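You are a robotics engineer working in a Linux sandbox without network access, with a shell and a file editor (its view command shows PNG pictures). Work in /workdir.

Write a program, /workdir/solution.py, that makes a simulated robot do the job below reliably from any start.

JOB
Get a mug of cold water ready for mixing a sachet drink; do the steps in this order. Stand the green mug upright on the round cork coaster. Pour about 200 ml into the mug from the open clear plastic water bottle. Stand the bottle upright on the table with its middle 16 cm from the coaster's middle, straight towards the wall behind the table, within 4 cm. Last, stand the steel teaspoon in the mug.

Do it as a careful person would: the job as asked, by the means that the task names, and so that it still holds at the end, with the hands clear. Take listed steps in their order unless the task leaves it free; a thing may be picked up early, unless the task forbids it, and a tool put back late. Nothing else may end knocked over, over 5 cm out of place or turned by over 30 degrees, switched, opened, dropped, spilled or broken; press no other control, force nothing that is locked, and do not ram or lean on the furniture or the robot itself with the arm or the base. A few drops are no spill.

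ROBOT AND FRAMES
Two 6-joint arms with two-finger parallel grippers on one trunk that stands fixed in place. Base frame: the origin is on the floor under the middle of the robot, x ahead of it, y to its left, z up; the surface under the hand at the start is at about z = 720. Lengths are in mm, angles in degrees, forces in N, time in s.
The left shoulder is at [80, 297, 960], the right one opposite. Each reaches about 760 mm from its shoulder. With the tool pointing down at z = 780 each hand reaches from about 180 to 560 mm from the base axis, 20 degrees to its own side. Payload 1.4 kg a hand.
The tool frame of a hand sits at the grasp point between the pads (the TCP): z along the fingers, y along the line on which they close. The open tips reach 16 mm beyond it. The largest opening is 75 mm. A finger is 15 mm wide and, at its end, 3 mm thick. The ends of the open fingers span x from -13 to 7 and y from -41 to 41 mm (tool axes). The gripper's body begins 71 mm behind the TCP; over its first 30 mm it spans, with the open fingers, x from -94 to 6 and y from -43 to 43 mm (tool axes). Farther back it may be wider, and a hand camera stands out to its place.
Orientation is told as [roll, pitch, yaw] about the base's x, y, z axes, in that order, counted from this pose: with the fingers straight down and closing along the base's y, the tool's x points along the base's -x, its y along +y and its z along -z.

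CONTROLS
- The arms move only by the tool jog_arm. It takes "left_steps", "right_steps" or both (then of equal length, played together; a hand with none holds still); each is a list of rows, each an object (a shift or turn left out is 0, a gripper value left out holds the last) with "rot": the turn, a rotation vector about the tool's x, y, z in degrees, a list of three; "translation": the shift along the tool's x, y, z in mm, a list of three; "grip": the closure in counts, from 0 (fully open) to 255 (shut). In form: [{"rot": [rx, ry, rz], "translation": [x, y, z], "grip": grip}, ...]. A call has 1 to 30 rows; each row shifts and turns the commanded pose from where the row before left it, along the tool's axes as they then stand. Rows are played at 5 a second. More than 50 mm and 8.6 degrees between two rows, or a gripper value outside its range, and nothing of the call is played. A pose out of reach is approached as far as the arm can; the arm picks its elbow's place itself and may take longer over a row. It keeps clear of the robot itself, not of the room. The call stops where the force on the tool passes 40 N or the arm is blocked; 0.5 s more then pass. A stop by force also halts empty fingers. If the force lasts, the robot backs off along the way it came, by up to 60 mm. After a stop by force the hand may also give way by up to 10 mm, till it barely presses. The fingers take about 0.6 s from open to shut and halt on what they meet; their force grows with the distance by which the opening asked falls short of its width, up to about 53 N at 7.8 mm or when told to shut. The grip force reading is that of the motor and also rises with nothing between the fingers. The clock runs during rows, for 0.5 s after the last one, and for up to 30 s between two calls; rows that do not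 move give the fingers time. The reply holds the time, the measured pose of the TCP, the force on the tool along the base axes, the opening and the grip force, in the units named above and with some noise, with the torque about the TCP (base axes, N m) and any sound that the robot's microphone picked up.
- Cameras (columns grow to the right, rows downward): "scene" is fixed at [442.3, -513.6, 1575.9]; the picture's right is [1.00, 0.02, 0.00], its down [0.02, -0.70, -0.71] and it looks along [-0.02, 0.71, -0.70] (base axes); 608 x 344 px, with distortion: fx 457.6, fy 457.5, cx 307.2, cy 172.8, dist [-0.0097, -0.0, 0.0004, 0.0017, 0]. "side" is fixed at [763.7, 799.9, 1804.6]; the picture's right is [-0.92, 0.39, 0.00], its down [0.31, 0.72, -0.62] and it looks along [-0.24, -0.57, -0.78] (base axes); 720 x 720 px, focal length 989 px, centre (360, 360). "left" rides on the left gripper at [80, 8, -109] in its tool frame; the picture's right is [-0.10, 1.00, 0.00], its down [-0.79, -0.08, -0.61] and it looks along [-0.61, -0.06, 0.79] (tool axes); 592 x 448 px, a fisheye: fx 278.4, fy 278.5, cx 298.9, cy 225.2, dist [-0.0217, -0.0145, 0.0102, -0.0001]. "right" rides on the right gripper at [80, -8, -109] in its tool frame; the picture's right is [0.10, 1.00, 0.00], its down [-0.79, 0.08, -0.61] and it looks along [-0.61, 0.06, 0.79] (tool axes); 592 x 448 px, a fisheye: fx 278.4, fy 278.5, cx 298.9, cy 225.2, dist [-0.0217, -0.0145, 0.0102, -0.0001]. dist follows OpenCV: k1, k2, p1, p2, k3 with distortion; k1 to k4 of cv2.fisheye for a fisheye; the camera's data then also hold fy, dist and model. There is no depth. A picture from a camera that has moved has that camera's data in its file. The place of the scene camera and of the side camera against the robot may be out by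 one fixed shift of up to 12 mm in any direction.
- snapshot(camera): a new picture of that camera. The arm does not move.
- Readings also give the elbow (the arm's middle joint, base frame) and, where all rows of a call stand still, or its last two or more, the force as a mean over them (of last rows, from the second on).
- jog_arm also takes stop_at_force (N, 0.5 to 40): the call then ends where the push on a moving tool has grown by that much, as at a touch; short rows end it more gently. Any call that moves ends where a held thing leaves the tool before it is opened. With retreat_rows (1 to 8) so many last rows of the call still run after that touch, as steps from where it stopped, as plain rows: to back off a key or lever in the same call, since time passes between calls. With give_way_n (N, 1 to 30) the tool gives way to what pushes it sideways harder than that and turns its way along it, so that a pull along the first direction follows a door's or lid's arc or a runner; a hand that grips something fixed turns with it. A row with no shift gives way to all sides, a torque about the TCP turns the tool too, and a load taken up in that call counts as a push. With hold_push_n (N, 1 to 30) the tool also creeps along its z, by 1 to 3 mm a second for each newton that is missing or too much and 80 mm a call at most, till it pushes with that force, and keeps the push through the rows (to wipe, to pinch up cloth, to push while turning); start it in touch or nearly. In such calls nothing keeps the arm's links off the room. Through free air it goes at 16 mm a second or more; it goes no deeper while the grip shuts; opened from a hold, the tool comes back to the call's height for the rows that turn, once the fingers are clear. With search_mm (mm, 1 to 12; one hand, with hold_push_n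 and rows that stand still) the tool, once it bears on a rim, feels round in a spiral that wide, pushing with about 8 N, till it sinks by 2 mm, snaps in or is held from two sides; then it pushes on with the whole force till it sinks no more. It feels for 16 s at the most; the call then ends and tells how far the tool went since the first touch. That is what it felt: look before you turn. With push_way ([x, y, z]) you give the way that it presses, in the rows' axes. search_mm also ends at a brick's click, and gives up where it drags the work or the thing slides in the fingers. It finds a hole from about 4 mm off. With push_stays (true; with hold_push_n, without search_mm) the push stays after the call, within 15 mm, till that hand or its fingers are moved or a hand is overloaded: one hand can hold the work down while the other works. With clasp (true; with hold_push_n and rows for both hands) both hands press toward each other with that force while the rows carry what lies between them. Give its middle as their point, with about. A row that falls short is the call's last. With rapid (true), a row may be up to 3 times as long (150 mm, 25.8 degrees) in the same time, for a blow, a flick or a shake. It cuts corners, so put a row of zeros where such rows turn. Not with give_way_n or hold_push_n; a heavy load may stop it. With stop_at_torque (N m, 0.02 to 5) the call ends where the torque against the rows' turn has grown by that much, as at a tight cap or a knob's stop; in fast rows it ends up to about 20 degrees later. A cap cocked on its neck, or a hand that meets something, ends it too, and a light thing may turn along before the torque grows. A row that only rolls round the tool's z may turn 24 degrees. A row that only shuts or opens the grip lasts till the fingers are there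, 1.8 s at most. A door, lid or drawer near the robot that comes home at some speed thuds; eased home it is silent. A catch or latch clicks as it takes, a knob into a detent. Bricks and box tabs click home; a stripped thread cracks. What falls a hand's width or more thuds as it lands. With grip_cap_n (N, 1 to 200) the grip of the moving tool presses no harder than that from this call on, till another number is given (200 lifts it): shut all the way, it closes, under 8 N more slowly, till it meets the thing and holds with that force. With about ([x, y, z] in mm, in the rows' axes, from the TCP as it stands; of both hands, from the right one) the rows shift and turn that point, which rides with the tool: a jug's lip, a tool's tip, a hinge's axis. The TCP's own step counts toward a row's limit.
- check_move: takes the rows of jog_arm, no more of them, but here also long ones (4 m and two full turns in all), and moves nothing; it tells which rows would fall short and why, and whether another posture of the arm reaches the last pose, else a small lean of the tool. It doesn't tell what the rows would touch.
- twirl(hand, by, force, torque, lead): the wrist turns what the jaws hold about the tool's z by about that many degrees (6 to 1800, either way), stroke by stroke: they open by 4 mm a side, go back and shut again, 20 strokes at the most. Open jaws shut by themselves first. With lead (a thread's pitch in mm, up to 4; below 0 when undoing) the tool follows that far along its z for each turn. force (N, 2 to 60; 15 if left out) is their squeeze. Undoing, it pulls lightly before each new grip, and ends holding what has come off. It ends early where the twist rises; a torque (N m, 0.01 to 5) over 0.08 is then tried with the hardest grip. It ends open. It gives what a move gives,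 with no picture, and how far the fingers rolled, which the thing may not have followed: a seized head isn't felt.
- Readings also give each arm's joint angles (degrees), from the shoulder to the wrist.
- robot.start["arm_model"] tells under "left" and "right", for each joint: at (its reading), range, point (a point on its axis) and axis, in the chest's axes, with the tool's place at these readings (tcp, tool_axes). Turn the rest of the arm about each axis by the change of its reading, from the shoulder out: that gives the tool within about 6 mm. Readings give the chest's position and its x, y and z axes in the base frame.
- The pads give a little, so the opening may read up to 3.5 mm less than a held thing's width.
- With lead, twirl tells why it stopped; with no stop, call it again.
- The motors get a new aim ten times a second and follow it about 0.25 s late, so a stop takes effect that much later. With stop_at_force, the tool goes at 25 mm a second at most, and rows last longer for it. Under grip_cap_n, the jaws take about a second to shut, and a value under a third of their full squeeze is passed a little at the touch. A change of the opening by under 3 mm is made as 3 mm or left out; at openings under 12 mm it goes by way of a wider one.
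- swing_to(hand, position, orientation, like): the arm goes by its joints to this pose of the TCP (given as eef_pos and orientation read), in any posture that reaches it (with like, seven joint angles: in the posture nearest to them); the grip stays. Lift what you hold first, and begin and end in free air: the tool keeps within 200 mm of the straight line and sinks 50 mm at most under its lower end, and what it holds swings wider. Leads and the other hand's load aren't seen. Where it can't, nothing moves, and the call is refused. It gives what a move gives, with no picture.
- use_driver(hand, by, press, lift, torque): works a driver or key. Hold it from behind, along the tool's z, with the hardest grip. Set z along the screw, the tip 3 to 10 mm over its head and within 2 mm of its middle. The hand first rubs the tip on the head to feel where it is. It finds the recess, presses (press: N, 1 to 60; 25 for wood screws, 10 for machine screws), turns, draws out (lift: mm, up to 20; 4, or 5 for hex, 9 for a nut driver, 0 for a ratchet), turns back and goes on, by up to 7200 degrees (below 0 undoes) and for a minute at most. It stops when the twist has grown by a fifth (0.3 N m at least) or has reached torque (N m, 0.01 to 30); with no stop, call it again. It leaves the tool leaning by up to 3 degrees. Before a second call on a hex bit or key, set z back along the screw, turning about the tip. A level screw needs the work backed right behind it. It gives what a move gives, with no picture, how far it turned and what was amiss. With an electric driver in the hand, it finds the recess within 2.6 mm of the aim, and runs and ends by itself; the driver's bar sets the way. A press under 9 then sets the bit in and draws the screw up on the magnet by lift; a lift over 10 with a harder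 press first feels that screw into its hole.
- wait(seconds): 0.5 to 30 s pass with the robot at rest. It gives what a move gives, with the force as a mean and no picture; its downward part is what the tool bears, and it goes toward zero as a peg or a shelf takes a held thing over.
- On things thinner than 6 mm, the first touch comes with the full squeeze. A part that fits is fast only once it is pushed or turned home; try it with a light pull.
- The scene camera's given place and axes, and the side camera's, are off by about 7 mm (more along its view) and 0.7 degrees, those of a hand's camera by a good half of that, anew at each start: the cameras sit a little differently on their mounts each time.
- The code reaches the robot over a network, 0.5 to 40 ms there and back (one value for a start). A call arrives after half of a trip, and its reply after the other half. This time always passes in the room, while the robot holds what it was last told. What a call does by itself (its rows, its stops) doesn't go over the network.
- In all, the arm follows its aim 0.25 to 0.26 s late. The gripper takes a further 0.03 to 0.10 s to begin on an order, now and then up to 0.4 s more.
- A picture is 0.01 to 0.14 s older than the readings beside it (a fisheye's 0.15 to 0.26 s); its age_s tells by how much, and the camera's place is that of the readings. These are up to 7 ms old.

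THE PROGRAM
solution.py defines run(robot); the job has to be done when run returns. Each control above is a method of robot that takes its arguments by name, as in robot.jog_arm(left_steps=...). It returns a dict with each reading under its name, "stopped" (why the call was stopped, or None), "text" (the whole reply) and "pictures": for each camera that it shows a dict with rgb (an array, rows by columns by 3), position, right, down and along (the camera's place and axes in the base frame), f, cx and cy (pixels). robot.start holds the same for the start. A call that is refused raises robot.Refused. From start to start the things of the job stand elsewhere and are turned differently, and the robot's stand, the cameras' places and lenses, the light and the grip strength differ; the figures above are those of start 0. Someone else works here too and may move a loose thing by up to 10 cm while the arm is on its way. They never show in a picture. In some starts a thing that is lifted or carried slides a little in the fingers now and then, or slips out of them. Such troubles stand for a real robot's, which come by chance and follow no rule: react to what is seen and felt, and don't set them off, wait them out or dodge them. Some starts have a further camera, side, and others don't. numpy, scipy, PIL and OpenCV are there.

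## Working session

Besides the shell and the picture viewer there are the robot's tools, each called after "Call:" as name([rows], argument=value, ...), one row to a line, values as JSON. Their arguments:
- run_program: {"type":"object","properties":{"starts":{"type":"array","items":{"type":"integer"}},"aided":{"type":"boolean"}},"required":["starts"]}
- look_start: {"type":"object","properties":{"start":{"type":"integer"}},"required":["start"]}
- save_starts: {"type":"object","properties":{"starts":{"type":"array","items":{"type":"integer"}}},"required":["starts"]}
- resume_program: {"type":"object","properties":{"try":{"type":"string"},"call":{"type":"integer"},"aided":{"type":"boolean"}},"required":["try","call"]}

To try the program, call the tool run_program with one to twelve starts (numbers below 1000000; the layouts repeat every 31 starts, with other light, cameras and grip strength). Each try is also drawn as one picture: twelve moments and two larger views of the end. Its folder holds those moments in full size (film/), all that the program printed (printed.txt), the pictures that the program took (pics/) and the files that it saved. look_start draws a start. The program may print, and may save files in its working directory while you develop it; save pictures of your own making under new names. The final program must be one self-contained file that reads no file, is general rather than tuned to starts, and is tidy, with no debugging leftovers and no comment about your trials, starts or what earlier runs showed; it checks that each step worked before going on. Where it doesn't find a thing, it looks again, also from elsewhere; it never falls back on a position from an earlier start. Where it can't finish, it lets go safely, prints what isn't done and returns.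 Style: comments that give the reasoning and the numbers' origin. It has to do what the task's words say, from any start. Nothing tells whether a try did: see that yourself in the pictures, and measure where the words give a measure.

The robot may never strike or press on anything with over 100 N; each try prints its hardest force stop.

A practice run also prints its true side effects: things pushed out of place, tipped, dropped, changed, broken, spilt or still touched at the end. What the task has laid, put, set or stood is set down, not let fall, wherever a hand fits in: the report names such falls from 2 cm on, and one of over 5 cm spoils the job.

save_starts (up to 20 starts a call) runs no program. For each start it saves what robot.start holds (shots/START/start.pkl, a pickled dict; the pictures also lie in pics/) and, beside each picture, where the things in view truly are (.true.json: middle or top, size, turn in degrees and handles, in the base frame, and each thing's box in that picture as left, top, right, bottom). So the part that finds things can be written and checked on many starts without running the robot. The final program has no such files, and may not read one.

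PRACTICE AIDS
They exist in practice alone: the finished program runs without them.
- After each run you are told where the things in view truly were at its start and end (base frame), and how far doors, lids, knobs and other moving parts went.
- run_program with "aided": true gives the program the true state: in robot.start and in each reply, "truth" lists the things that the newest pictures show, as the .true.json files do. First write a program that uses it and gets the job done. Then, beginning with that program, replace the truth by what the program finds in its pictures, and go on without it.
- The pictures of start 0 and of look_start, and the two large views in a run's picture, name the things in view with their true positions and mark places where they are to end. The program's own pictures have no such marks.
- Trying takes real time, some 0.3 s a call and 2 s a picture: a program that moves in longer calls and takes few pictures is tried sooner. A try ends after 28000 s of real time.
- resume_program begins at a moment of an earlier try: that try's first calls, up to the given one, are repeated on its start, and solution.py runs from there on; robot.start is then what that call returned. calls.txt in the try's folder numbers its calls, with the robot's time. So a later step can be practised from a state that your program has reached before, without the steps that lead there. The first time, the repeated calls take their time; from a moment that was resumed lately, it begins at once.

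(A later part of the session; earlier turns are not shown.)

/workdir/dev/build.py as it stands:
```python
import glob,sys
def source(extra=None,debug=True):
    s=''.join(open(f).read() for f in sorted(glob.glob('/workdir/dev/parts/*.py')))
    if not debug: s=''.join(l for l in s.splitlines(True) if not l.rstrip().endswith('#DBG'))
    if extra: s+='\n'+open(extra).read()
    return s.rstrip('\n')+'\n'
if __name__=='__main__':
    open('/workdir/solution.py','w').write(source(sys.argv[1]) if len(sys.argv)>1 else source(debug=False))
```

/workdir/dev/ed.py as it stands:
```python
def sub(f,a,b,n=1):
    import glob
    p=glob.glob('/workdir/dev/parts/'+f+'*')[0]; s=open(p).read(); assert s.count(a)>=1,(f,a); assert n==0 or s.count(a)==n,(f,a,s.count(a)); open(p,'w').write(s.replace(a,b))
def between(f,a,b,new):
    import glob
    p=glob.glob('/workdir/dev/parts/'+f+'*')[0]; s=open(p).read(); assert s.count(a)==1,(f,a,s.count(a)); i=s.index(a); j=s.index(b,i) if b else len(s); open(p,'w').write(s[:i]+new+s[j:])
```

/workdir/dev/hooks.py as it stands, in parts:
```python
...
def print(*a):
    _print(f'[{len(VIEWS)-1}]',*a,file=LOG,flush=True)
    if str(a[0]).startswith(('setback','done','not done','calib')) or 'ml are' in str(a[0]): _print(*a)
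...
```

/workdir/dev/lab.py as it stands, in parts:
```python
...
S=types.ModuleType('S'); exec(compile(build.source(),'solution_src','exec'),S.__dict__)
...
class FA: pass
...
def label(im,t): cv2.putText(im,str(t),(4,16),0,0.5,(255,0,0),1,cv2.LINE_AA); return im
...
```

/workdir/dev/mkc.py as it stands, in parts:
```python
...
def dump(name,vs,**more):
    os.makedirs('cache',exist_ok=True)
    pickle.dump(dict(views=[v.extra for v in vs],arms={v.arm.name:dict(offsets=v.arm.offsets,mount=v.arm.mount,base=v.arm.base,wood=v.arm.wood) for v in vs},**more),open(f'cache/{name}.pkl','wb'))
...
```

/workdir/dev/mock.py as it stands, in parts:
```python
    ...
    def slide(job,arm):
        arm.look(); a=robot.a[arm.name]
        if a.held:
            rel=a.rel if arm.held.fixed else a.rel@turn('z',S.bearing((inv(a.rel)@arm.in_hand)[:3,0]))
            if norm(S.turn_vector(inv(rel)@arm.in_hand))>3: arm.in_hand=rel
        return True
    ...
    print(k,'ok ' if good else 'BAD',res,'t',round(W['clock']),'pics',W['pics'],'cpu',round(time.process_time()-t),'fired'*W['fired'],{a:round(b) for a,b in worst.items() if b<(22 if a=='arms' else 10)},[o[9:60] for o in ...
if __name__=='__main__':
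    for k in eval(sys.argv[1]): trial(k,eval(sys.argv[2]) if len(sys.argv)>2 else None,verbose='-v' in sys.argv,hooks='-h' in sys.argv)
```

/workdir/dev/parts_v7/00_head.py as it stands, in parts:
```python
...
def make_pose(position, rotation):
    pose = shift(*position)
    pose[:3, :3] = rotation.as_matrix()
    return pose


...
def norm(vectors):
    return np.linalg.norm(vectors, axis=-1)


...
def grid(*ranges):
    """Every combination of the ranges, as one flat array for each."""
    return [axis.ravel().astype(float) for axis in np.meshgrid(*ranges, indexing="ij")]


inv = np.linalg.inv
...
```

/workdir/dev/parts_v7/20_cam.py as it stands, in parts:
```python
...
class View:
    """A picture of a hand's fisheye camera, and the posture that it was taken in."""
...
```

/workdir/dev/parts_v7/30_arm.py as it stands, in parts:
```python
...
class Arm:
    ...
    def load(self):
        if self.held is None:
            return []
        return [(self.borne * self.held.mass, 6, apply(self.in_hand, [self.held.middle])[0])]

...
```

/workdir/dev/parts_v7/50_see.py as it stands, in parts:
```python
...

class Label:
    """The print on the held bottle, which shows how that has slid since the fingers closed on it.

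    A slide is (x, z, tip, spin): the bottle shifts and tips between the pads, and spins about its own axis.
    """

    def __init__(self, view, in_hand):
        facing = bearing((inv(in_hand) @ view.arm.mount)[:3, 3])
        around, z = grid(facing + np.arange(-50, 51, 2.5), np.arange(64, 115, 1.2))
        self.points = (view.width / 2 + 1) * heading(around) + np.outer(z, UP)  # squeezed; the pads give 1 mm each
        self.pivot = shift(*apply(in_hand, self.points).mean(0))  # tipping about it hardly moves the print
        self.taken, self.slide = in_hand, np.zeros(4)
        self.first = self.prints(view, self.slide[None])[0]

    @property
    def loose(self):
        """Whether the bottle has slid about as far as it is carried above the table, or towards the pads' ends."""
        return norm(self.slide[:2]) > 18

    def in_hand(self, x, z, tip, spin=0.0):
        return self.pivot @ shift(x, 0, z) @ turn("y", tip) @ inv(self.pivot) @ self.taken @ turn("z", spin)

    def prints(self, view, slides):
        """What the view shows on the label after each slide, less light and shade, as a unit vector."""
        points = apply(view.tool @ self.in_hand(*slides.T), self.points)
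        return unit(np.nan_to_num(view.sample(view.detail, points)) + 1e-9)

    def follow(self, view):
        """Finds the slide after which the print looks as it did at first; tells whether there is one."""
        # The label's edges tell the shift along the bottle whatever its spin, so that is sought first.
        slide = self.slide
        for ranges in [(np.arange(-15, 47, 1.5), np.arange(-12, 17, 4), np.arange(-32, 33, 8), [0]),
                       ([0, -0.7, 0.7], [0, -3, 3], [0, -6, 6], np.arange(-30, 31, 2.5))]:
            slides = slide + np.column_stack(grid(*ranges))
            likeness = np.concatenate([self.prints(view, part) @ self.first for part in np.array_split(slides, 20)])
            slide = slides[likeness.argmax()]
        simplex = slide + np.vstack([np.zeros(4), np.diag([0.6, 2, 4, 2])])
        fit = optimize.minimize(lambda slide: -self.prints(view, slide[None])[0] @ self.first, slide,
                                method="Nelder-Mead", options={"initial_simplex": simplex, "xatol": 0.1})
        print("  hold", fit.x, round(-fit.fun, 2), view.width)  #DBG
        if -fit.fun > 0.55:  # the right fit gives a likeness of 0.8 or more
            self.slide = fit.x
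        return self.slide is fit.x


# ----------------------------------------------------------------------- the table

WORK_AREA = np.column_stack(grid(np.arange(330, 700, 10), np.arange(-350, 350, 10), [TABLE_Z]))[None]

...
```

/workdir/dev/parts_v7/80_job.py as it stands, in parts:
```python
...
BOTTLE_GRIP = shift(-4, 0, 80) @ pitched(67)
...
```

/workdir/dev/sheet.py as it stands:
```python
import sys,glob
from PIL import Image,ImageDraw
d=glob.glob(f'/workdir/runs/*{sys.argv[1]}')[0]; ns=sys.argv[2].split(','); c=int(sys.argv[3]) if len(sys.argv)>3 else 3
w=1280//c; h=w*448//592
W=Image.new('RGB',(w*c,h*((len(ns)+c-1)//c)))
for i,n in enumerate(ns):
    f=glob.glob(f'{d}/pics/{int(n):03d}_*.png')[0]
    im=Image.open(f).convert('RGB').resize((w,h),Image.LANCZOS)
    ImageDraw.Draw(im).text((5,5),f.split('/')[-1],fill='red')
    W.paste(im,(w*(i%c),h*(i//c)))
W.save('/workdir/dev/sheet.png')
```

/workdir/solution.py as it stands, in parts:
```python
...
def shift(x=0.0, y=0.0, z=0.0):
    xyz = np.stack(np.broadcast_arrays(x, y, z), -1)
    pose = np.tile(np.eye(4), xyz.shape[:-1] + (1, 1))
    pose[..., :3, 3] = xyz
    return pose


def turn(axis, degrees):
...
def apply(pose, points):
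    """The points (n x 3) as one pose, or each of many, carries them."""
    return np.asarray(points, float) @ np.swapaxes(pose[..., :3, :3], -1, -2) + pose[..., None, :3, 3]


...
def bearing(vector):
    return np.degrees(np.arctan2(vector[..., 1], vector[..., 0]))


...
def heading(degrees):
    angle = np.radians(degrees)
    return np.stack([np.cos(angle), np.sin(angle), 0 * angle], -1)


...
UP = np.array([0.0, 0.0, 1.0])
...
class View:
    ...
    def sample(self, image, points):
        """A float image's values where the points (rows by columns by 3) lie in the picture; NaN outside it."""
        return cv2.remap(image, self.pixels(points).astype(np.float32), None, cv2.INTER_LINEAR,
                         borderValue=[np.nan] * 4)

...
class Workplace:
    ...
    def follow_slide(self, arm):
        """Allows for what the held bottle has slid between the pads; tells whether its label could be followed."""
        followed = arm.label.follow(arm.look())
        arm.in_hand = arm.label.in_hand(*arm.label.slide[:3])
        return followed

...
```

```bash
cd /workdir/dev && cat > lb1.py <<'E'
# collects sequences of pictures of the held bottle
import glob,json,re,pickle,numpy as np
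seqs=[]
for d in sorted(glob.glob('/workdir/runs/0[2-9][0-9]_start*')):
    if int(d.split('/')[-1][:3])<24: continue
    for h in ('left','right'):
        fs=sorted(glob.glob(f'{d}/pics/*_{h}.json'),key=lambda f:int(f.split('/')[-1].split('_')[0]))[1:]
        J=[json.load(open(f)) for f in fs]; P=np.array([j['position'] for j in J])
        if len(P)<12: continue
        sv=P[:11]; cur=None
        for i in range(12,len(fs)):
            if np.linalg.norm(sv-P[i],axis=1).min()<30: cur=None; continue
            if P[i,2]<790 and abs(J[i]['along'][2])<0.4 and np.linalg.norm(P[i]-P[i-1])<7:
                if cur is not None and len(cur)>1: cur.append(fs[i]); continue
                cur=[fs[i]]; seqs.append(cur)
            elif cur is not None: cur.append(fs[i])
seqs=[s for s in seqs if len(s)>1]
pickle.dump(seqs,open('lbseq.pkl','wb'))
for s in seqs: print(s[0].split('/')[3],s[0].split('/')[-1][:5],len(s),end='; ')
print(len(seqs),sum(map(len,seqs)))
E
python lb1.py
cat > lb2.py <<'E'
from lab import *
from PIL import Image
import time
seqs=pickle.load(open('lbseq.pkl','rb'))
def mk(f):
    j=json.load(open(f)); j['rgb']=np.array(Image.open(f[:-4]+'png').convert('RGB')); s=1 if 'left' in f.split('/')[-1] else -1
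    a=FA(); M=np.array([[-0.10*s,1,0],[-0.79,-0.08*s,-0.61],[-0.61,-0.06*s,0.79]]).T
    a.mount=make_pose([80,8*s,-109],Rotation.from_matrix(M)); a.bent_joints=lambda:np.zeros(6); a.width=62.; a.offsets=0; a.forward=lambda q:np.eye(4)
    return S.View(a,j)
def name(f): return f.split('/')[3].replace('_start','/')+'/'+f.split('/')[-1][:3]
if __name__=='__main__':
    import io,contextlib
    for s in seqs:
        L=S.Label(mk(s[0]),inv(BOTTLE_GRIP)); out=[]
        for f in s[1:]:
            b=io.StringIO()
            with contextlib.redirect_stdout(b): L.follow(mk(f))
            out.append(float(b.getvalue().split(']')[1].split()[0]))
        print(name(s[0]),' '.join(f'{100*x:.0f}' for x in out),L.slide.round(0))
E
time python lb2.py
```

```text
024_start16 190_r 14; 024_start24 204_l 14; 024_start28 194_r 15; 024_start5 200_r 16; 025_start37 201_l 14; 025_start39 195_r 16; 025_start39 436_r 4; 025_start39 597_r 4; 025_start39 761_r 4; 025_start39 922_r 4; 025_start39 1083_ 4; 025_start40 202_l 15; 025_start42 199_r 15; 026_start45 268_r 5; 026_start45 444_r 16; 026_start46 200_r 19; 026_start46 441_r 3; 026_start49 196_r 9; 026_start49 355_r 18; 026_start50 210_r 17; 027_start51 190_r 18; 027_start52 351_r 16; 027_start53 180_r 18; 027_start54 195_r 18; 028_start56 178_l 19; 028_start57 204_r 17; 028_start58 197_r 18; 028_start60 200_r 7; 028_start60 389_r 17; 029_start61 185_l 18; 029_start62 208_r 17; 029_start63 194_r 17; 029_start64 234_r 17; 030_start65 187_r 17; 030_start66 208_r 17; 030_start67 201_r 17; 030_start68 193_r 17; 031_start69 179_l 3; 031_start70 193_r 17; 031_start71 198_l 18; 031_start72 204_r 19; 032_start73 211_r 18; 032_start74 209_r 15; 032_start75 200_r 18; 032_start76 202_r 19; 033_start77 208_r 18; 033_start78 291_r 17; 033_start79 200_l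 19; 033_start80 195_r 19; 034_start81 208_r 19; 034_start82 192_r 18; 034_start83 261_r 16; 034_start84 185_r 18; 035_start85 351_l 17; 035_start85 186_r 5; 035_start86 198_l 3; 035_start86 288_l 17; 035_start87 222_l 5; 035_start87 407_l 16; 035_start88 204_r 17; 60 862
Still running in the background as job /tmp/bash_jobs.1000/6c8db8b294f5 (pid 14817).
```

```bash
tail -n +2 /tmp/bash_jobs.1000/6c8db8b294f5/stdout | sed 's/\. */ /g; s/  */ /g'; cat /tmp/bash_jobs.1000/6c8db8b294f5/stderr
```

```text
024/16/190 97 94 95 95 95 93 93 94 93 93 95 96 95 [ 0 -0 0 0 ]
024/24/204 96 92 87 87 88 87 86 85 86 84 85 90 90 [ 0 -0 -0 -0 ]
024/28/194 97 94 93 93 93 93 93 93 92 91 91 91 93 93 [ 1 -0 1 1 ]
024/5/200 99 93 88 88 88 89 88 87 86 85 86 86 87 89 87 [ 3 -0 -2 2 ]
025/37/201 96 91 94 93 93 92 94 94 94 94 94 87 88 [ 4 1 -8 -2 ]
025/39/195 99 95 96 96 96 97 97 97 97 97 97 96 96 96 97 [ 0 -0 1 -0 ]
025/39/436 99 98 99 [-0 0 -0 -0 ]
025/39/597 98 98 99 [-0 0 -0 -0 ]
025/39/761 99 99 99 [ 0 -0 -0 -0 ]
025/39/922 99 99 99 [-0 0 -0 -0 ]
025/39/108 99 98 98 [-0 0 -0 -0 ]
025/40/202 97 85 86 87 88 88 89 88 87 87 87 88 91 91 [ 0 -0 0 -0 ]
025/42/199 96 88 92 92 92 91 91 91 91 91 92 91 94 91 [ 0 0 -0 0 ]
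026/45/268 98 24 85 79 [33 5 3 -9 ]
026/45/444 98 91 92 92 91 91 91 91 91 92 92 93 93 92 93 [ 6 2 -2 -0 ]
026/46/200 93 89 88 88 88 88 88 88 88 88 88 88 89 88 89 88 88 90 [ 4 1 -7 -1 ]
026/46/441 94 88 [-0 0 0 -0 ]
026/49/196 95 85 84 85 89 84 84 91 [3 0 1 2 ]
026/49/355 92 85 84 89 89 84 83 84 83 83 82 81 82 82 81 83 83 [ 2 2 -2 8 ]
026/50/210 98 96 96 96 96 97 97 97 97 97 97 97 97 96 89 89 [-1 2 -2 -5 ]
027/51/190 98 97 93 91 92 92 91 91 91 91 91 91 92 92 93 96 95 [ 0 0 -0 0 ]
027/52/351 95 90 84 85 85 87 87 87 89 88 88 88 88 91 91 [-0 0 1 -0 ]
027/53/180 98 96 91 93 93 93 92 93 92 92 93 93 93 93 93 95 90 [ 0 0 0 -0 ]
027/54/195 97 94 83 90 90 82 82 83 82 82 82 82 82 82 82 86 84 [ 3 2 -3 1 ]
028/56/178 95 93 93 88 87 88 90 91 90 89 90 91 91 91 91 91 92 84 [ 3 -2 -2 -7 ]
028/57/204 96 95 94 93 93 93 94 94 94 94 95 94 95 95 93 92 [ 0 0 0 -0 ]
028/58/197 86 83 80 80 78 78 77 77 79 81 81 81 82 81 81 80 84 [ 4 -1 2 1 ]
028/60/200 71 81 82 75 67 65 [ 49 36 -16 -5 ]
028/60/389 99 97 91 90 90 90 90 91 91 91 92 93 93 93 90 90 [11 7 -8 -0 ]
029/61/185 94 78 79 83 83 82 82 81 80 80 81 81 81 81 81 85 76 [ 7 2 -0 7 ]
029/62/208 98 95 90 89 89 90 90 89 89 90 90 90 91 90 91 87 [ 0 -0 1 1 ]
029/63/194 98 96 91 92 90 92 92 92 92 91 91 91 91 91 91 87 [ 0 -0 1 0 ]
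029/64/234 97 95 92 93 94 94 93 93 92 93 92 92 93 92 91 92 [ 0 0 -0 0 ]
030/65/187 98 94 82 84 84 84 85 84 84 83 83 82 82 81 89 89 [ 4 -0 3 -0 ]
030/66/208 95 94 84 75 74 74 76 81 81 82 83 83 83 83 91 91 [ 1 -0 0 0 ]
030/67/201 98 96 94 92 91 90 90 90 89 90 89 89 89 89 95 95 [ 1 -0 0 1 ]
030/68/193 97 92 92 90 89 90 88 88 88 88 88 88 88 89 89 91 [ 2 -0 -2 1 ]
031/69/179 85 85 [26 10 -1 -3 ]
031/70/193 92 92 88 91 91 89 89 89 90 90 90 90 90 90 92 88 [-0 -0 0 -0 ]
031/71/198 96 92 88 87 88 88 89 89 89 88 87 87 88 88 88 91 92 [ 0 -0 -0 -0 ]
031/72/204 97 94 83 87 87 87 87 87 87 87 87 87 86 87 86 85 85 83 [ 1 -0 -0 -3 ]
032/73/211 94 93 83 86 87 87 88 88 87 87 87 87 84 84 83 79 81 [ 7 1 -4 8 ]
032/74/209 85 84 80 81 81 81 80 80 81 81 82 82 85 84 [ 2 2 -1 0 ]
032/75/200 99 97 94 95 95 94 93 93 93 93 92 92 92 92 92 96 97 [-0 0 -0 0 ]
032/76/202 97 97 93 95 96 96 96 96 95 95 96 95 96 96 96 95 92 91 [ 2 1 -3 -4 ]
033/77/208 92 91 87 86 87 88 88 88 87 89 88 88 88 88 87 71 77 [ 0 7 -6 1 ]
033/78/291 81 89 86 88 86 88 88 88 87 87 86 86 86 86 86 86 [ 8 1 -1 1 ]
033/79/200 96 81 75 68 68 68 69 69 69 69 69 69 70 70 70 70 63 62 [18 9 -4 1 ]
033/80/195 96 95 90 91 85 85 86 86 86 86 86 86 86 86 86 86 86 89 [ 5 0 -6 3 ]
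034/81/208 96 91 91 88 89 88 89 88 89 88 89 89 89 90 90 90 90 91 [ 0 0 0 -0 ]
034/82/192 99 97 93 95 94 94 93 93 93 94 93 94 94 94 94 95 92 [-0 0 -0 0 ]
034/83/261 97 95 92 86 85 86 86 86 85 85 84 84 83 90 88 [ 1 1 -1 -2 ]
034/84/185 96 93 90 93 93 93 92 92 92 92 92 92 92 92 92 95 93 [ 0 -0 1 -0 ]
035/85/351 84 78 77 75 74 70 69 70 71 72 71 70 70 70 69 75 [11 3 -2 -2 ]
035/85/186 98 33 59 56 [ 46 21 0 -11 ]
035/86/198 72 72 [ 43 9 5 -10 ]
035/86/288 97 93 84 82 84 85 86 85 84 84 84 84 85 85 87 86 [ 5 1 -1 -5 ]
035/87/222 96 29 29 29 [ 0 -0 0 0 ]
035/87/407 95 95 92 90 89 89 88 89 89 90 90 90 90 82 76 [ 11 7 -12 -6 ]
035/88/204 97 95 94 94 93 92 93 92 92 92 93 93 93 92 94 93 [ 0 -0 1 -1 ]

real	12m28.120s
user	11m11.381s
sys	1m37.678s
```

```bash
cd /workdir/dev && cat > lb3.py <<'E'
from lb2 import *
for s in seqs:
    if name(s[0])!='035/87/222': continue
    L=S.Label(mk(s[0]),inv(BOTTLE_GRIP))
    for f in s[1:]:
        v=mk(f); sl=np.column_stack(grid([-1.5,0,1.5],[-3,0,3],[0],np.arange(-30,31,2.))); k=L.prints(v,sl)@L.first; print(name(f),sl[k.argmax()],k.max())
E
python lb3.py; python sheet.py 035_start85 200,209,216,245,251,258
```

```text
035/87/226 [0. 0. 0. 0.] 0.96130395
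035/87/234 [ 0.  3.  0. -4.] 0.62577623
035/87/286 [ 0.  3.  0. -4.] 0.6755629
035/87/290 [ 0.  3.  0. -4.] 0.66283065
```

View /workdir/dev/sheet.png

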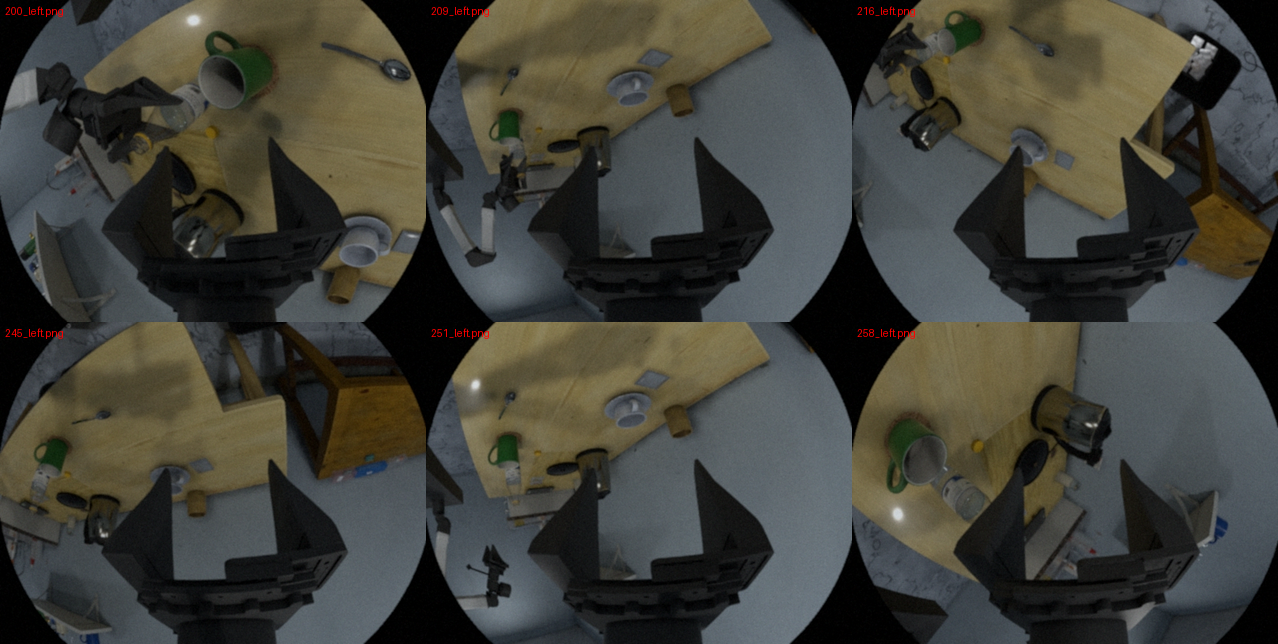

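```bash
cd /workdir/dev && cp ../solution.py solution_v7_28of28.py && grep -n "label\b\|label\.\|Label" parts/* | grep -v "^parts/50_see.py:1[0-9][0-9]:    #" && python - <<'E'
from ed import *
between('50','class Label:','''

# ----------------------------------------------------------------------- the table''','''class Label:
    """The print on the held bottle, which shows how that has slid since the fingers closed on it.

    A slide is (sink, spin, out, tip, roll): the bottle sinks along its own axis and spins about
    it, shifts towards the fingertips, tips between the pads, and rolls about the fingers.
    """

    HEIGHTS, ANGLES = np.arange(64, 115, 1.2), np.arange(-50, 51, 2.5)  # about three pixels apart

    def __init__(self, view, in_hand):
        self.facing = bearing((inv(in_hand) @ view.arm.mount)[:3, 3])
        self.radius = view.width / 2 + 1  # squeezed; the pads give 1 mm each
        self.taken, self.slide = in_hand, np.zeros(5)
        self.first = self.unrolled(view, in_hand)

    @property
    def loose(self):
        """Whether the bottle has slid about as far as it is carried above the table, or towards the pads' ends."""
        return norm(self.slide[[0, 2]]) > 18

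    def in_hand(self, sink, spin, out, tip, roll):
        # Tipping about the middle of the print hardly moves that, which keeps the five apart.
        middle = self.radius * heading(self.facing) + self.HEIGHTS.mean() * UP
        pivot = shift(*apply(self.taken, [middle])[0])
        return (turn("z", roll) @ shift(z=out) @ pivot @ turn("y", tip) @ inv(pivot)
                @ self.taken @ shift(z=-sink) @ turn("z", spin))

    def unrolled(self, view, in_hand, heights=HEIGHTS, angles=ANGLES):
        """What the view shows on the wall of a bottle that is held so, less light and shade."""
        points = self.radius * heading(self.facing + angles) + heights[:, None, None] * UP
        return np.nan_to_num(view.sample(view.detail, apply(view.tool @ in_hand, points)))

    def likeness(self, wall):
        """How like the first print an unrolled wall is, for each place where that fits on it."""
        return cv2.matchTemplate(wall, self.first, cv2.TM_CCORR_NORMED)

    def follow(self, view):
        """Finds the slide after which the print looks as it did at first; tells whether there is one."""
        # Sinking and spinning only shift the print on the unrolled wall, so one match tries them all.
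        heights, angles = np.arange(64 - 54, 115 + 18, 1.2), np.arange(-80, 81, 2.5)
        slides = self.slide + np.column_stack(grid([0], [0], np.arange(-12, 21, 4), np.arange(-32, 33, 8),
                                                   np.arange(-12, 13, 6)))
        scores = np.array([self.likeness(self.unrolled(view, pose, heights, angles)) for pose in self.in_hand(*slides.T)])
        k, row, column = np.unravel_index(scores.argmax(), scores.shape)
        slide = slides[k] + [self.HEIGHTS[0] - heights[row], angles[column] - self.ANGLES[0], 0, 0, 0]
        simplex = slide + np.vstack([np.zeros(5), np.diag([0.6, 1.2, 2, 4, 3])])
        fit = optimize.minimize(lambda slide: -self.likeness(self.unrolled(view, self.in_hand(*slide))).item(), slide,
                                method="Nelder-Mead", options={"initial_simplex": simplex, "xatol": 0.1})
        print("  hold", fit.x, round(-fit.fun, 2), view.width)  #DBG
        if -fit.fun > 0.55:  # the right fit mostly gives a likeness of 0.8 or more
            self.slide = fit.x
        return self.slide is fit.x
''')
sub('70','arm.label.in_hand(*arm.label.slide[:3])','arm.label.in_hand(*arm.label.slide * [1, 0, 1, 1, 1])  # a spin changes nothing')
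E
cat > lb4.py <<'E'
from lb2 import *
import io,contextlib
want=sys.argv[1].split(',') if len(sys.argv)>1 else None
for s in seqs:
    if want and not any(name(s[0]).startswith(w) for w in want): continue
    L=S.Label(mk(s[0]),inv(BOTTLE_GRIP)); out=[]; lips=[]; t=time.time(); sl=[]
    for f in s[1:]:
        b=io.StringIO()
        with contextlib.redirect_stdout(b): L.follow(mk(f))
        out.append(float(b.getvalue().split(']')[1].split()[0])); lips.append(apply(L.in_hand(*L.slide),[[0,0,213]])[0]); sl.append(L.slide)
    d=norm(np.diff(lips,axis=0))
    print(name(s[0]),' '.join(f'{100*x:.0f}' for x in out),L.slide.round(0).astype(int),'lip jumps',np.median(d).round(1),d.max().round(1),f'{(time.time()-t)/len(out):.2f}s',flush=True)
    if want: print(np.array(sl).round(1).tolist())
E
python lb4.py 026/45/268,028/60/200,031/69,035/85/186,035/86/198,035/87/222,033/79,034/82
```

```text
parts/30_arm.py:36:        self.label = None          # follows a held bottle's slides
parts/40_calib.py:24:        parts, _ = ndimage.label(window < limits[-1])
parts/40_calib.py:28:    parts, _ = ndimage.label(dark)
parts/50_see.py:198:class Label:
parts/50_see.py:221:        """What the view shows on the label after each slide, less light and shade, as a unit vector."""
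parts/50_see.py:227:        # The label's edges tell the shift along the bottle whatever its spin, so that is sought first.
parts/50_see.py:273:    patches, _ = ndimage.label(wood_share(views, points) < 0.33)
parts/70_hand.py:157:        """Allows for what the held bottle has slid between the pads; tells whether its label could be followed."""
parts/70_hand.py:158:        followed = arm.label.follow(arm.look())
parts/70_hand.py:159:        arm.in_hand = arm.label.in_hand(*arm.label.slide[:3])
parts/70_hand.py:224:        arm.label = Label(arm.look(), arm.in_hand) if thing is self.bottle else None
parts/70_hand.py:232:        if arm.label:
parts/70_hand.py:243:        if arm.label:
parts/70_hand.py:280:                if arm.setbacks == 1 and not (arm.label and arm.label.loose):
parts/80_job.py:189:        require(self.follow_slide(arm), "the bottle's label is not to be made out")
parts/80_job.py:190:        require(not arm.label.loose, "the bottle has slid too far")
026/45/268 98 77 30 79 [ 35 -10  -7   2   0] lip jumps 29.9 56.0 0.88s
[[0.2, -0.1, -0.1, 0.1, -0.1], [54.1, 6.7, -10.4, -7.8, 14.8], [54.1, 6.7, -10.4, -7.8, 14.8], [34.8, -9.7, -7.5, 2.3, -0.3]]
028/60/200 82 81 82 74 67 65 [ 65  -6  -4 -16  -1] lip jumps 5.5 13.0 0.89s
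[[39.8, -5.3, -3.1, 2.5, 1.8], [42.5, -4.3, -3.6, -0.7, 0.4], [42.5, -4.3, -3.5, -0.4, 0.4], [52.1, -3.9, -7.3, -3.0, 0.8], [61.9, -5.2, -8.1, -13.1, -0.2], [64.5, -6.0, -3.7, -16.2, -0.8]]
031/69/179 87 87 [29 -4 -2 -2 -1] lip jumps 0.2 0.2 0.82s
[[29.0, -4.2, -1.8, -1.9, -0.8], [29.1, -4.1, -1.6, -2.1, -0.8]]
033/79/200 96 84 82 74 75 75 76 77 77 78 77 77 78 78 78 78 74 80 [ 22  -2  -2 -11  -4] lip jumps 0.1 13.3 0.59s
[[-0.0, 0.0, 0.1, -0.2, -0.1], [7.5, 3.5, 0.2, -2.6, -0.3], [13.5, 1.6, -0.0, -8.8, -2.4], [13.5, 1.5, -0.4, -7.8, -2.2], [13.6, 1.5, -0.5, -8.2, -2.1], [13.8, 1.4, -0.6, -9.7, -2.6], [13.8, 1.4, -0.6, -9.6, -2.6], [13.8, 1.4, -0.6, -9.6, -2.6], [13.8, 1.4, -0.6, -9.7, -2.6], [13.7, 1.4, -0.6, -9.7, -2.6], [13.8, 1.4, -0.6, -9.7, -2.6], [13.8, 1.4, -0.6, -9.6, -2.5], [13.8, 1.4, -0.6, -9.6, -2.5], [13.8, 1.4, -0.6, -9.6, -2.5], [13.8, 1.4, -0.6, -9.6, -2.5], [13.8, 1.4, -0.6, -9.6, -2.5], [21.2, -0.6, -1.0, -8.8, -3.0], [22.2, -1.9, -2.3, -11.5, -4.2]]
034/82/192 99 97 93 95 94 94 94 94 93 94 94 94 94 94 94 96 92 [0 0 0 0 0] lip jumps 0.2 1.1 0.70s
[[0.0, -0.0, -0.0, -0.0, -0.1], [0.1, 0.0, 0.0, -0.0, -0.1], [0.1, 0.1, -0.0, 0.0, -0.1], [0.2, 0.1, -0.2, -0.3, -0.1], [0.2, 0.1, -0.2, -0.4, -0.2], [0.2, 0.1, -0.2, -0.5, -0.2], [0.2, 0.1, -0.2, -0.6, -0.2], [0.2, 0.1, -0.2, -0.7, -0.2], [0.2, 0.1, -0.2, -0.7, -0.2], [0.2, 0.1, -0.2, -0.7, -0.2], [0.2, 0.1, -0.2, -0.7, -0.2], [0.2, 0.1, -0.2, -0.7, -0.2], [0.2, 0.1, -0.2, -0.7, -0.2], [0.2, 0.1, -0.2, -0.6, -0.2], [0.2, 0.1, -0.1, -0.7, -0.1], [0.3, 0.1, -0.2, -0.1, -0.2], [-0.1, 0.1, 0.3, -0.3, -0.1]]
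035/85/186 98 80 79 76 [ 59  10 -19 -11  10] lip jumps 44.9 58.0 0.68s
[[0.0, -0.0, -0.0, 0.0, 0.0], [43.7, -1.0, -2.9, 16.0, 4.9], [44.8, -1.9, -3.6, 12.7, 4.8], [59.2, 10.2, -18.6, -11.4, 10.5]]
035/86/198 73 73 [ 42 -17  20   0  -3] lip jumps 1.0 1.0 0.61s
[[42.0, -20.0, 20.0, 0.6, -3.9], [42.1, -17.1, 20.2, 0.3, -3.3]]
035/87/222 96 89 88 90 [ 3 -4 -1  1  1] lip jumps 0.8 3.2 0.70s
[[0.1, -0.0, -0.1, 0.1, 0.1], [2.9, -3.5, -0.3, 0.1, 0.8], [3.2, -3.8, -0.8, 0.7, 0.9], [3.2, -3.7, -0.9, 0.9, 0.9]]
```

```bash
cd /workdir/dev && cat > lb5.py <<'E'
from lb2 import *
ims=[]
for s in seqs:
    if name(s[0]) not in ('035/86/198','035/85/186','026/45/268','028/60/200'): continue
    L=S.Label(mk(s[0]),inv(BOTTLE_GRIP))
    for f in s[1:][-2:]:
        v=mk(f)
        heights, angles = np.arange(64 - 72, 115 + 18, 1.2), np.arange(-80, 81, 2.5)
        slides = np.column_stack(grid([0], [0], np.arange(-20, 21, 4), np.arange(-32, 33, 8), np.arange(-12, 13, 6)))
        sc=np.array([L.likeness(L.unrolled(v,p,heights,angles)) for p in L.in_hand(*slides.T)])
        best=sc.max((1,2)); print(name(f))
        for k in np.argsort(-best)[:6]:
            r,c=np.unravel_index(sc[k].argmax(),sc[k].shape); sl=slides[k]+[64-heights[r],angles[c]+50,0,0,0]
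            fit=optimize.minimize(lambda x:-L.likeness(L.unrolled(v,L.in_hand(*x))).item(),sl,method="Nelder-Mead",options={"initial_simplex":sl+np.vstack([np.zeros(5),np.diag([0.6,1.2,2,4,3])]),"xatol":.1})
            P=L.in_hand(*fit.x); foot=(BOTTLE_GRIP@P)[:3,3]
            print('  ',sl.round(0),round(best[k],2),'->',fit.x.round(0),round(-fit.fun,2),'foot',foot.round(0))
E
python lb5.py
```

```text
026/45/312
   [25. -5. -4. 16.  0.] 0.67 -> [26. -5. -5. 16. -0.] 0.86 foot [-39.  -1. -29.]
   [25. -5. -4.  8.  0.] 0.63 -> [27. -5. -5. 17. -0.] 0.86 foot [-39.  -1. -29.]
   [30. -2. -8. 24.  0.] 0.48 -> [27. -5. -5. 16. -0.] 0.86 foot [-38.  -1. -29.]
   [28. -5. -8.  8.  0.] 0.45 -> [26. -5. -5. 17. -0.] 0.86 foot [-39.  -1. -29.]
   [29. -5. -8. 16.  0.] 0.43 -> [26. -5. -5. 17. -0.] 0.86 foot [-39.  -1. -29.]
   [28. -5. -4. 24.  0.] 0.42 -> [27. -5. -5. 17. -0.] 0.86 foot [-39.  -1. -29.]
026/45/320
   [ 35. -10.  -8.   0.   0.] 0.65 -> [ 35. -10.  -8.   2.  -0.] 0.79 foot [-11.  -1. -33.]
   [ 34. -10.  -4.   8.   0.] 0.62 -> [ 35. -10.  -7.   3.  -0.] 0.79 foot [-12.  -0. -33.]
   [ 37. -10. -12.  -8.   0.] 0.57 -> [ 35. -10.  -7.   3.  -0.] 0.79 foot [-13.  -1. -33.]
   [ 32. -10.   0.  16.   0.] 0.51 -> [ 35. -10.  -7.   2.  -0.] 0.79 foot [-12.  -1. -33.]
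   [ 40. -10. -16.  -8.   0.] 0.51 -> [ 35. -10.  -8.   2.  -1.] 0.79 foot [-12.  -1. -33.]
   [ 35. -10.  -8.  -8.   0.] 0.5 -> [ 35. -10.  -8.   1.  -0.] 0.78 foot [-10.  -1. -33.]
028/60/255
   [58. -5.  0. -8.  0.] 0.6 -> [ 61.  -6.  -7. -13.  -1.] 0.67 foot [ 25.  -1. -48.]
   [ 65.  -5. -12. -16.   0.] 0.55 -> [ 61.  -6.  -7. -13.  -1.] 0.67 foot [ 26.  -1. -48.]
   [56. -5.  4. -8.  0.] 0.52 -> [ 61.  -6.  -7. -13.  -1.] 0.67 foot [ 26.  -1. -48.]
   [59. -5. -4. -8.  0.] 0.51 -> [ 61.  -5.  -7. -13.  -0.] 0.67 foot [ 25.  -0. -48.]
   [ 66.  -5. -16. -16.   0.] 0.5 -> [ 66.  -4. -16. -17.   0.] 0.6 foot [ 28.   0. -44.]
   [58.  2.  0. -8.  6.] 0.49 -> [ 62.  -5.  -9. -13.  -0.] 0.67 foot [ 26.  -1. -47.]
028/60/264
   [ 65.  -5.  -4. -16.   0.] 0.62 -> [ 65.  -5.  -5. -17.  -0.] 0.65 foot [ 38.  -0. -48.]
   [ 64.  -5.   0. -16.   0.] 0.57 -> [ 64.  -6.  -3. -16.  -1.] 0.65 foot [ 38.  -1. -48.]
   [ 66.  -5.  -8. -16.   0.] 0.48 -> [ 66.  -5.  -7. -17.  -0.] 0.64 foot [ 39.  -0. -47.]
   [56. -5. 12. -8.  0.] 0.44 -> [ 65.  -6.  -4. -16.  -1.] 0.65 foot [ 38.  -1. -48.]
   [58. -5.  8. -8.  0.] 0.43 -> [ 64.  -5.  -4. -16.  -0.] 0.65 foot [ 38.  -0. -48.]
   [ 72.  -5. -16. -24.   0.] 0.43 -> [ 64.  -5.  -4. -16.   0.] 0.65 foot [ 38.   0. -48.]
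035/85/219
   [47.  2. -8.  8.  6.] 0.69 -> [45. -2. -4. 13.  5.] 0.79 foot [-34.  11. -47.]
   [46.  5. -4. 16.  6.] 0.56 -> [45.  8. -3. 12.  6.] 0.76 foot [-31.  12. -47.]
   [46. 12. -4.  8.  6.] 0.54 -> [45. 13. -4. 11.  6.] 0.74 foot [-29.  14. -46.]
   [ 46. -28.  -8.   8.   0.] 0.54 -> [ 46. -27.  -8.   7.  -0.] 0.57 foot [-25.  -0. -46.]
   [ 44. -22.   4.   8.   0.] 0.51 -> [ 44. -21.   3.  11.   3.] 0.55 foot [-24.   6. -49.]
   [43.  2.  0. 16.  6.] 0.5 -> [45. -2. -4. 13.  5.] 0.79 foot [-34.  11. -47.]
035/85/227
   [ 56.   8. -12.  -8.   6.] 0.58 -> [ 56.   8. -12.  -8.  10.] 0.7 foot [  9.  19. -44.]
   [50. 15.  0.  0.  6.] 0.57 -> [ 58.  15. -15. -10.   8.] 0.68 foot [ 12.  16. -43.]
   [47. 25. 12.  8.  0.] 0.55 -> [47. 25. 12.  8. -1.] 0.57 foot [ -7.  -1. -55.]
   [55. 15. -8. -8.  6.] 0.55 -> [55. 18. -9. -7.  8.] 0.7 foot [ 10.  16. -45.]
   [ 50. -12.   0.   0.   0.] 0.54 -> [ 50. -11.  -1.  -0.   4.] 0.6 foot [ -0.   8. -50.]
   [ 56.  30. -12.  -8.  12.] 0.53 -> [ 56.  31. -13.  -8.  13.] 0.68 foot [  9.  24. -43.]
035/86/208
   [ 42. -20.  20.   0.  -6.] 0.69 -> [ 42. -20.  20.   1.  -4.] 0.73 foot [ 17.  -8. -50.]
   [43.  2. 12.  0.  0.] 0.68 -> [43.  3. 13.  1. -0.] 0.71 foot [ 10.  -1. -48.]
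   [ 41. -12.  16.   8.   0.] 0.66 -> [44. -5. 11. -1. -2.] 0.72 foot [ 12.  -4. -48.]
   [42. -8.  8.  8.  0.] 0.65 -> [42. -8.  8.  7. -1.] 0.66 foot [ -9.  -1. -48.]
   [47.  2. 12. -8.  0.] 0.64 -> [41. -8. 24.  3. -2.] 0.74 foot [ 15.  -3. -52.]
   [43. 30. 12.  0.  6.] 0.64 -> [43. 31. 12. -0.  5.] 0.66 foot [ 11.   9. -48.]
035/86/210
   [43.  2. 12.  0.  0.] 0.69 -> [43. -0. 12.  0. -1.] 0.72 foot [ 11.  -2. -48.]
   [ 42. -20.  20.   0.  -6.] 0.69 -> [ 42. -20.  20.   1.  -4.] 0.73 foot [ 17.  -7. -50.]
   [ 41. -12.  16.   8.   0.] 0.66 -> [42. -5. 14.  3. -2.] 0.73 foot [  6.  -3. -49.]
   [47.  2. 12. -8.  0.] 0.65 -> [42. -6. 20. -1. -2.] 0.73 foot [ 20.  -5. -50.]
   [42. -8.  8.  8.  0.] 0.65 -> [42. -9.  7.  6. -1.] 0.66 foot [ -7.  -2. -48.]
   [ 47. -30. -12.   0.  -6.] 0.65 -> [ 47. -30. -11.  -0.  -6.] 0.71 foot [ -9. -12. -42.]
```

```bash
cd /workdir/dev && python - <<'E'
from ed import *
between('50','        # Sinking and spinning only shift','        simplex = slide','''        # Sinking (-10 to 72 mm) and spinning only shift the print on the unrolled wall, so one match tries them all.
        heights, angles = np.arange(64 - 72, 115 + 10, 1.2), np.arange(-80, 81, 2.5)
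        slides = np.column_stack(grid([0], [0], np.arange(-16, 17, 4), np.arange(-32, 33, 8), np.arange(-12, 13, 6)))
        holds = self.in_hand(*slides.T)
        scores = np.array([self.likeness(self.unrolled(view, hold, heights, angles)) for hold in holds])
        k, row, column = np.unravel_index(scores.argmax(), scores.shape)
        slide = slides[k] + [self.HEIGHTS[0] - heights[row], angles[column] - self.ANGLES[0], 0, 0, 0]
''')
E
(OMP_NUM_THREADS=1 python lb4.py > lb4.out 2>&1; echo done) ; cat lb4.out | sed 's/  */ /g'
```

```text
done
024/16/190 97 94 95 95 95 93 93 94 93 93 95 96 95 [0 0 0 0 0] lip jumps 0.6 1.1 0.59s
024/24/204 96 92 87 87 88 87 86 85 86 84 85 90 90 [ 0 0 0 -1 0] lip jumps 0.4 1.8 0.47s
024/28/194 97 94 93 93 94 93 93 93 93 92 92 92 93 93 [0 0 0 0 0] lip jumps 0.2 0.9 0.50s
024/5/200 99 93 84 83 89 89 86 84 86 85 86 86 83 89 87 [ 3 2 -1 -2 0] lip jumps 1.3 5.1 0.48s
025/37/201 97 91 94 93 93 92 94 94 94 94 94 88 89 [ 5 -2 -1 -10 -2] lip jumps 0.5 19.0 0.72s
025/39/195 99 96 96 96 96 97 97 97 97 97 97 97 96 96 97 [0 0 0 0 0] lip jumps 0.3 1.8 0.65s
025/39/436 99 98 99 [0 0 0 0 0] lip jumps 0.1 0.1 0.43s
025/39/597 98 98 99 [0 0 0 0 0] lip jumps 0.1 0.2 0.41s
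025/39/761 99 99 99 [0 0 0 0 0] lip jumps 0.0 0.1 0.42s
025/39/922 99 99 99 [0 0 0 0 0] lip jumps 0.1 0.1 0.42s
025/39/108 99 98 98 [0 0 0 0 0] lip jumps 0.1 0.1 0.41s
025/40/202 97 85 86 87 88 89 89 88 87 87 88 88 91 91 [0 0 0 0 0] lip jumps 0.4 1.7 0.45s
025/42/199 96 88 92 92 92 91 91 91 91 91 91 91 94 91 [0 0 0 0 0] lip jumps 0.8 2.0 0.59s
026/45/268 98 78 86 79 [ 35 -10 -8 2 0] lip jumps 48.3 56.6 0.64s
026/45/444 98 93 93 93 92 92 92 92 92 93 94 94 94 94 94 [ 7 0 -1 -1 -1] lip jumps 0.4 7.6 0.48s
026/46/200 93 88 87 87 87 87 87 86 86 87 88 87 88 88 88 88 86 90 [ 5 -1 -1 -7 -1] lip jumps 1.5 16.8 0.49s
026/46/441 94 88 [0 0 0 0 0] lip jumps 0.6 0.6 0.41s
026/49/196 95 84 84 84 89 84 83 91 [3 3 0 0 0] lip jumps 0.5 2.7 0.58s
026/49/355 92 86 85 90 89 84 83 84 84 83 82 81 82 81 81 83 81 [ 2 9 2 -3 1] lip jumps 0.6 3.7 0.58s
026/50/210 98 96 96 96 96 97 97 97 97 97 97 97 97 96 89 89 [-1 -5 3 -3 -1] lip jumps 0.2 3.2 0.44s
027/51/190 98 97 93 91 92 92 91 91 91 91 91 91 92 92 92 96 95 [0 0 0 0 0] lip jumps 0.3 0.9 0.46s
027/52/351 95 90 84 85 85 87 87 87 89 88 88 88 88 92 91 [0 0 0 1 0] lip jumps 0.4 1.7 0.47s
027/53/180 98 96 91 94 93 93 93 93 93 92 93 93 93 93 93 96 90 [0 0 0 1 0] lip jumps 0.3 1.6 0.45s
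027/54/195 97 94 83 90 90 84 78 78 78 78 79 78 84 84 78 87 87 [ 2 1 3 -7 -2] lip jumps 1.9 9.9 0.45s
028/56/178 95 94 93 87 87 88 90 91 90 89 90 91 91 91 91 87 93 84 [ 4 -7 -4 -1 0] lip jumps 0.8 5.7 0.55s
028/57/204 96 95 94 93 93 93 94 94 94 94 95 94 95 95 93 92 [0 0 0 0 0] lip jumps 0.2 0.5 0.44s
028/58/197 80 83 79 79 78 77 76 77 77 78 80 79 80 79 79 78 83 [ 3 -1 0 -1 0] lip jumps 0.7 14.8 0.49s
028/60/200 82 81 82 75 67 65 [ 65 -5 -5 -17 0] lip jumps 5.1 14.9 0.49s
028/60/389 99 97 91 90 90 90 90 91 91 91 92 93 93 93 91 90 [13 0 0 -9 0] lip jumps 0.4 13.3 0.50s
029/61/185 94 89 82 86 85 84 84 83 82 82 83 83 83 83 83 87 79 [ 7 8 0 -2 1] lip jumps 0.8 6.6 0.59s
029/62/208 98 95 90 89 89 90 90 90 90 90 90 90 91 90 91 87 [0 0 0 1 0] lip jumps 0.5 2.1 0.47s
029/63/194 98 96 91 92 90 92 92 92 91 91 91 91 91 91 91 87 [0 0 0 1 0] lip jumps 0.3 1.6 0.60s
029/64/234 97 95 92 93 94 94 93 93 92 92 92 92 93 92 92 92 [0 0 0 0 0] lip jumps 0.5 1.3 0.60s
030/65/187 98 95 83 82 83 82 85 84 82 82 82 81 79 78 90 86 [ 1 -1 3 -2 0] lip jumps 3.2 10.0 0.49s
030/66/208 96 95 85 77 75 75 77 82 82 83 84 83 84 84 84 85 [ 6 -1 -8 8 -1] lip jumps 0.4 14.1 0.57s
030/67/201 98 97 94 92 91 90 90 89 89 89 89 88 88 88 95 95 [ 0 1 0 -1 0] lip jumps 0.4 1.1 0.50s
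030/68/193 97 92 92 90 82 90 89 89 89 89 89 89 89 90 89 91 [ 2 1 -1 -2 0] lip jumps 0.4 8.4 0.60s
031/69/179 87 87 [29 -4 -2 -2 -1] lip jumps 0.5 0.5 0.48s
031/70/193 92 92 89 91 91 89 89 89 90 90 90 90 90 90 92 88 [0 0 0 0 0] lip jumps 0.3 0.9 0.44s
031/71/198 96 92 88 87 88 88 89 89 89 88 87 87 87 88 88 91 92 [0 0 0 0 0] lip jumps 0.6 1.9 0.49s
031/72/204 97 94 84 88 87 88 87 87 88 88 88 88 87 88 87 86 87 84 [ 1 -3 0 0 -1] lip jumps 0.5 2.1 0.48s
032/73/211 94 93 82 87 87 88 88 88 87 87 88 87 85 84 83 80 82 [ 8 9 -2 -6 2] lip jumps 1.2 15.8 0.65s
032/74/209 90 85 83 84 84 84 84 83 84 84 85 85 87 86 [ 3 1 0 -1 1] lip jumps 0.4 1.9 0.59s
032/75/200 99 97 94 95 95 94 93 93 93 93 92 92 92 92 92 96 97 [0 0 0 0 0] lip jumps 0.4 0.8 0.44s
032/76/202 97 97 93 96 96 96 96 96 96 95 96 95 96 96 96 95 92 91 [ 2 -4 1 -3 0] lip jumps 0.2 5.7 0.55s
033/77/208 92 91 87 86 87 88 88 88 87 89 88 88 88 88 87 81 85 [ 5 4 0 -9 1] lip jumps 0.6 20.6 0.61s
033/78/291 89 87 85 77 79 79 84 81 83 81 81 80 80 80 86 84 [10 1 -4 1 0] lip jumps 1.5 7.2 0.53s
033/79/200 96 84 82 76 76 75 75 76 77 77 77 76 77 75 77 78 73 80 [ 23 -3 -3 -13 -5] lip jumps 2.5 15.4 0.47s
033/80/195 96 95 90 91 87 87 87 88 88 88 88 88 88 87 87 87 87 91 [ 6 3 -2 -8 1] lip jumps 0.5 18.0 0.44s
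034/81/208 96 91 91 88 88 88 89 88 89 88 89 89 89 90 90 90 90 91 [0 0 0 0 0] lip jumps 0.4 2.5 0.46s
034/82/192 99 97 93 95 94 94 94 93 93 94 94 94 94 94 94 96 92 [0 0 0 0 0] lip jumps 0.4 1.3 0.49s
034/83/261 97 95 92 86 85 86 86 86 84 85 84 84 83 90 88 [ 1 -2 -1 -1 0] lip jumps 0.7 4.1 0.44s
034/84/185 96 93 90 93 93 93 92 92 92 92 92 92 92 92 92 95 93 [0 0 0 1 0] lip jumps 0.3 2.3 0.43s
035/85/351 84 76 77 74 74 69 69 62 71 72 71 70 71 70 69 75 [12 -2 -2 -2 0] lip jumps 1.7 26.0 0.47s
035/85/186 98 79 79 70 [ 56 8 -12 -8 10] lip jumps 36.0 55.3 0.49s
035/86/198 71 72 [43 0 12 0 -1] lip jumps 1.9 1.9 0.46s
035/86/288 97 92 84 81 82 83 84 83 82 84 84 83 85 85 85 84 [ 7 -6 -4 2 0] lip jumps 2.0 7.6 0.47s
035/87/222 96 89 88 90 [ 3 -4 -1 0 1] lip jumps 0.9 3.2 0.43s
035/87/407 96 95 93 91 89 89 89 89 89 90 90 90 90 82 81 [ 14 -6 -1 -10 2] lip jumps 0.4 16.0 0.43s
035/88/204 97 95 94 94 94 92 93 93 92 92 93 93 93 93 94 93 [0 0 0 1 0] lip jumps 0.3 2.0 0.48s
```

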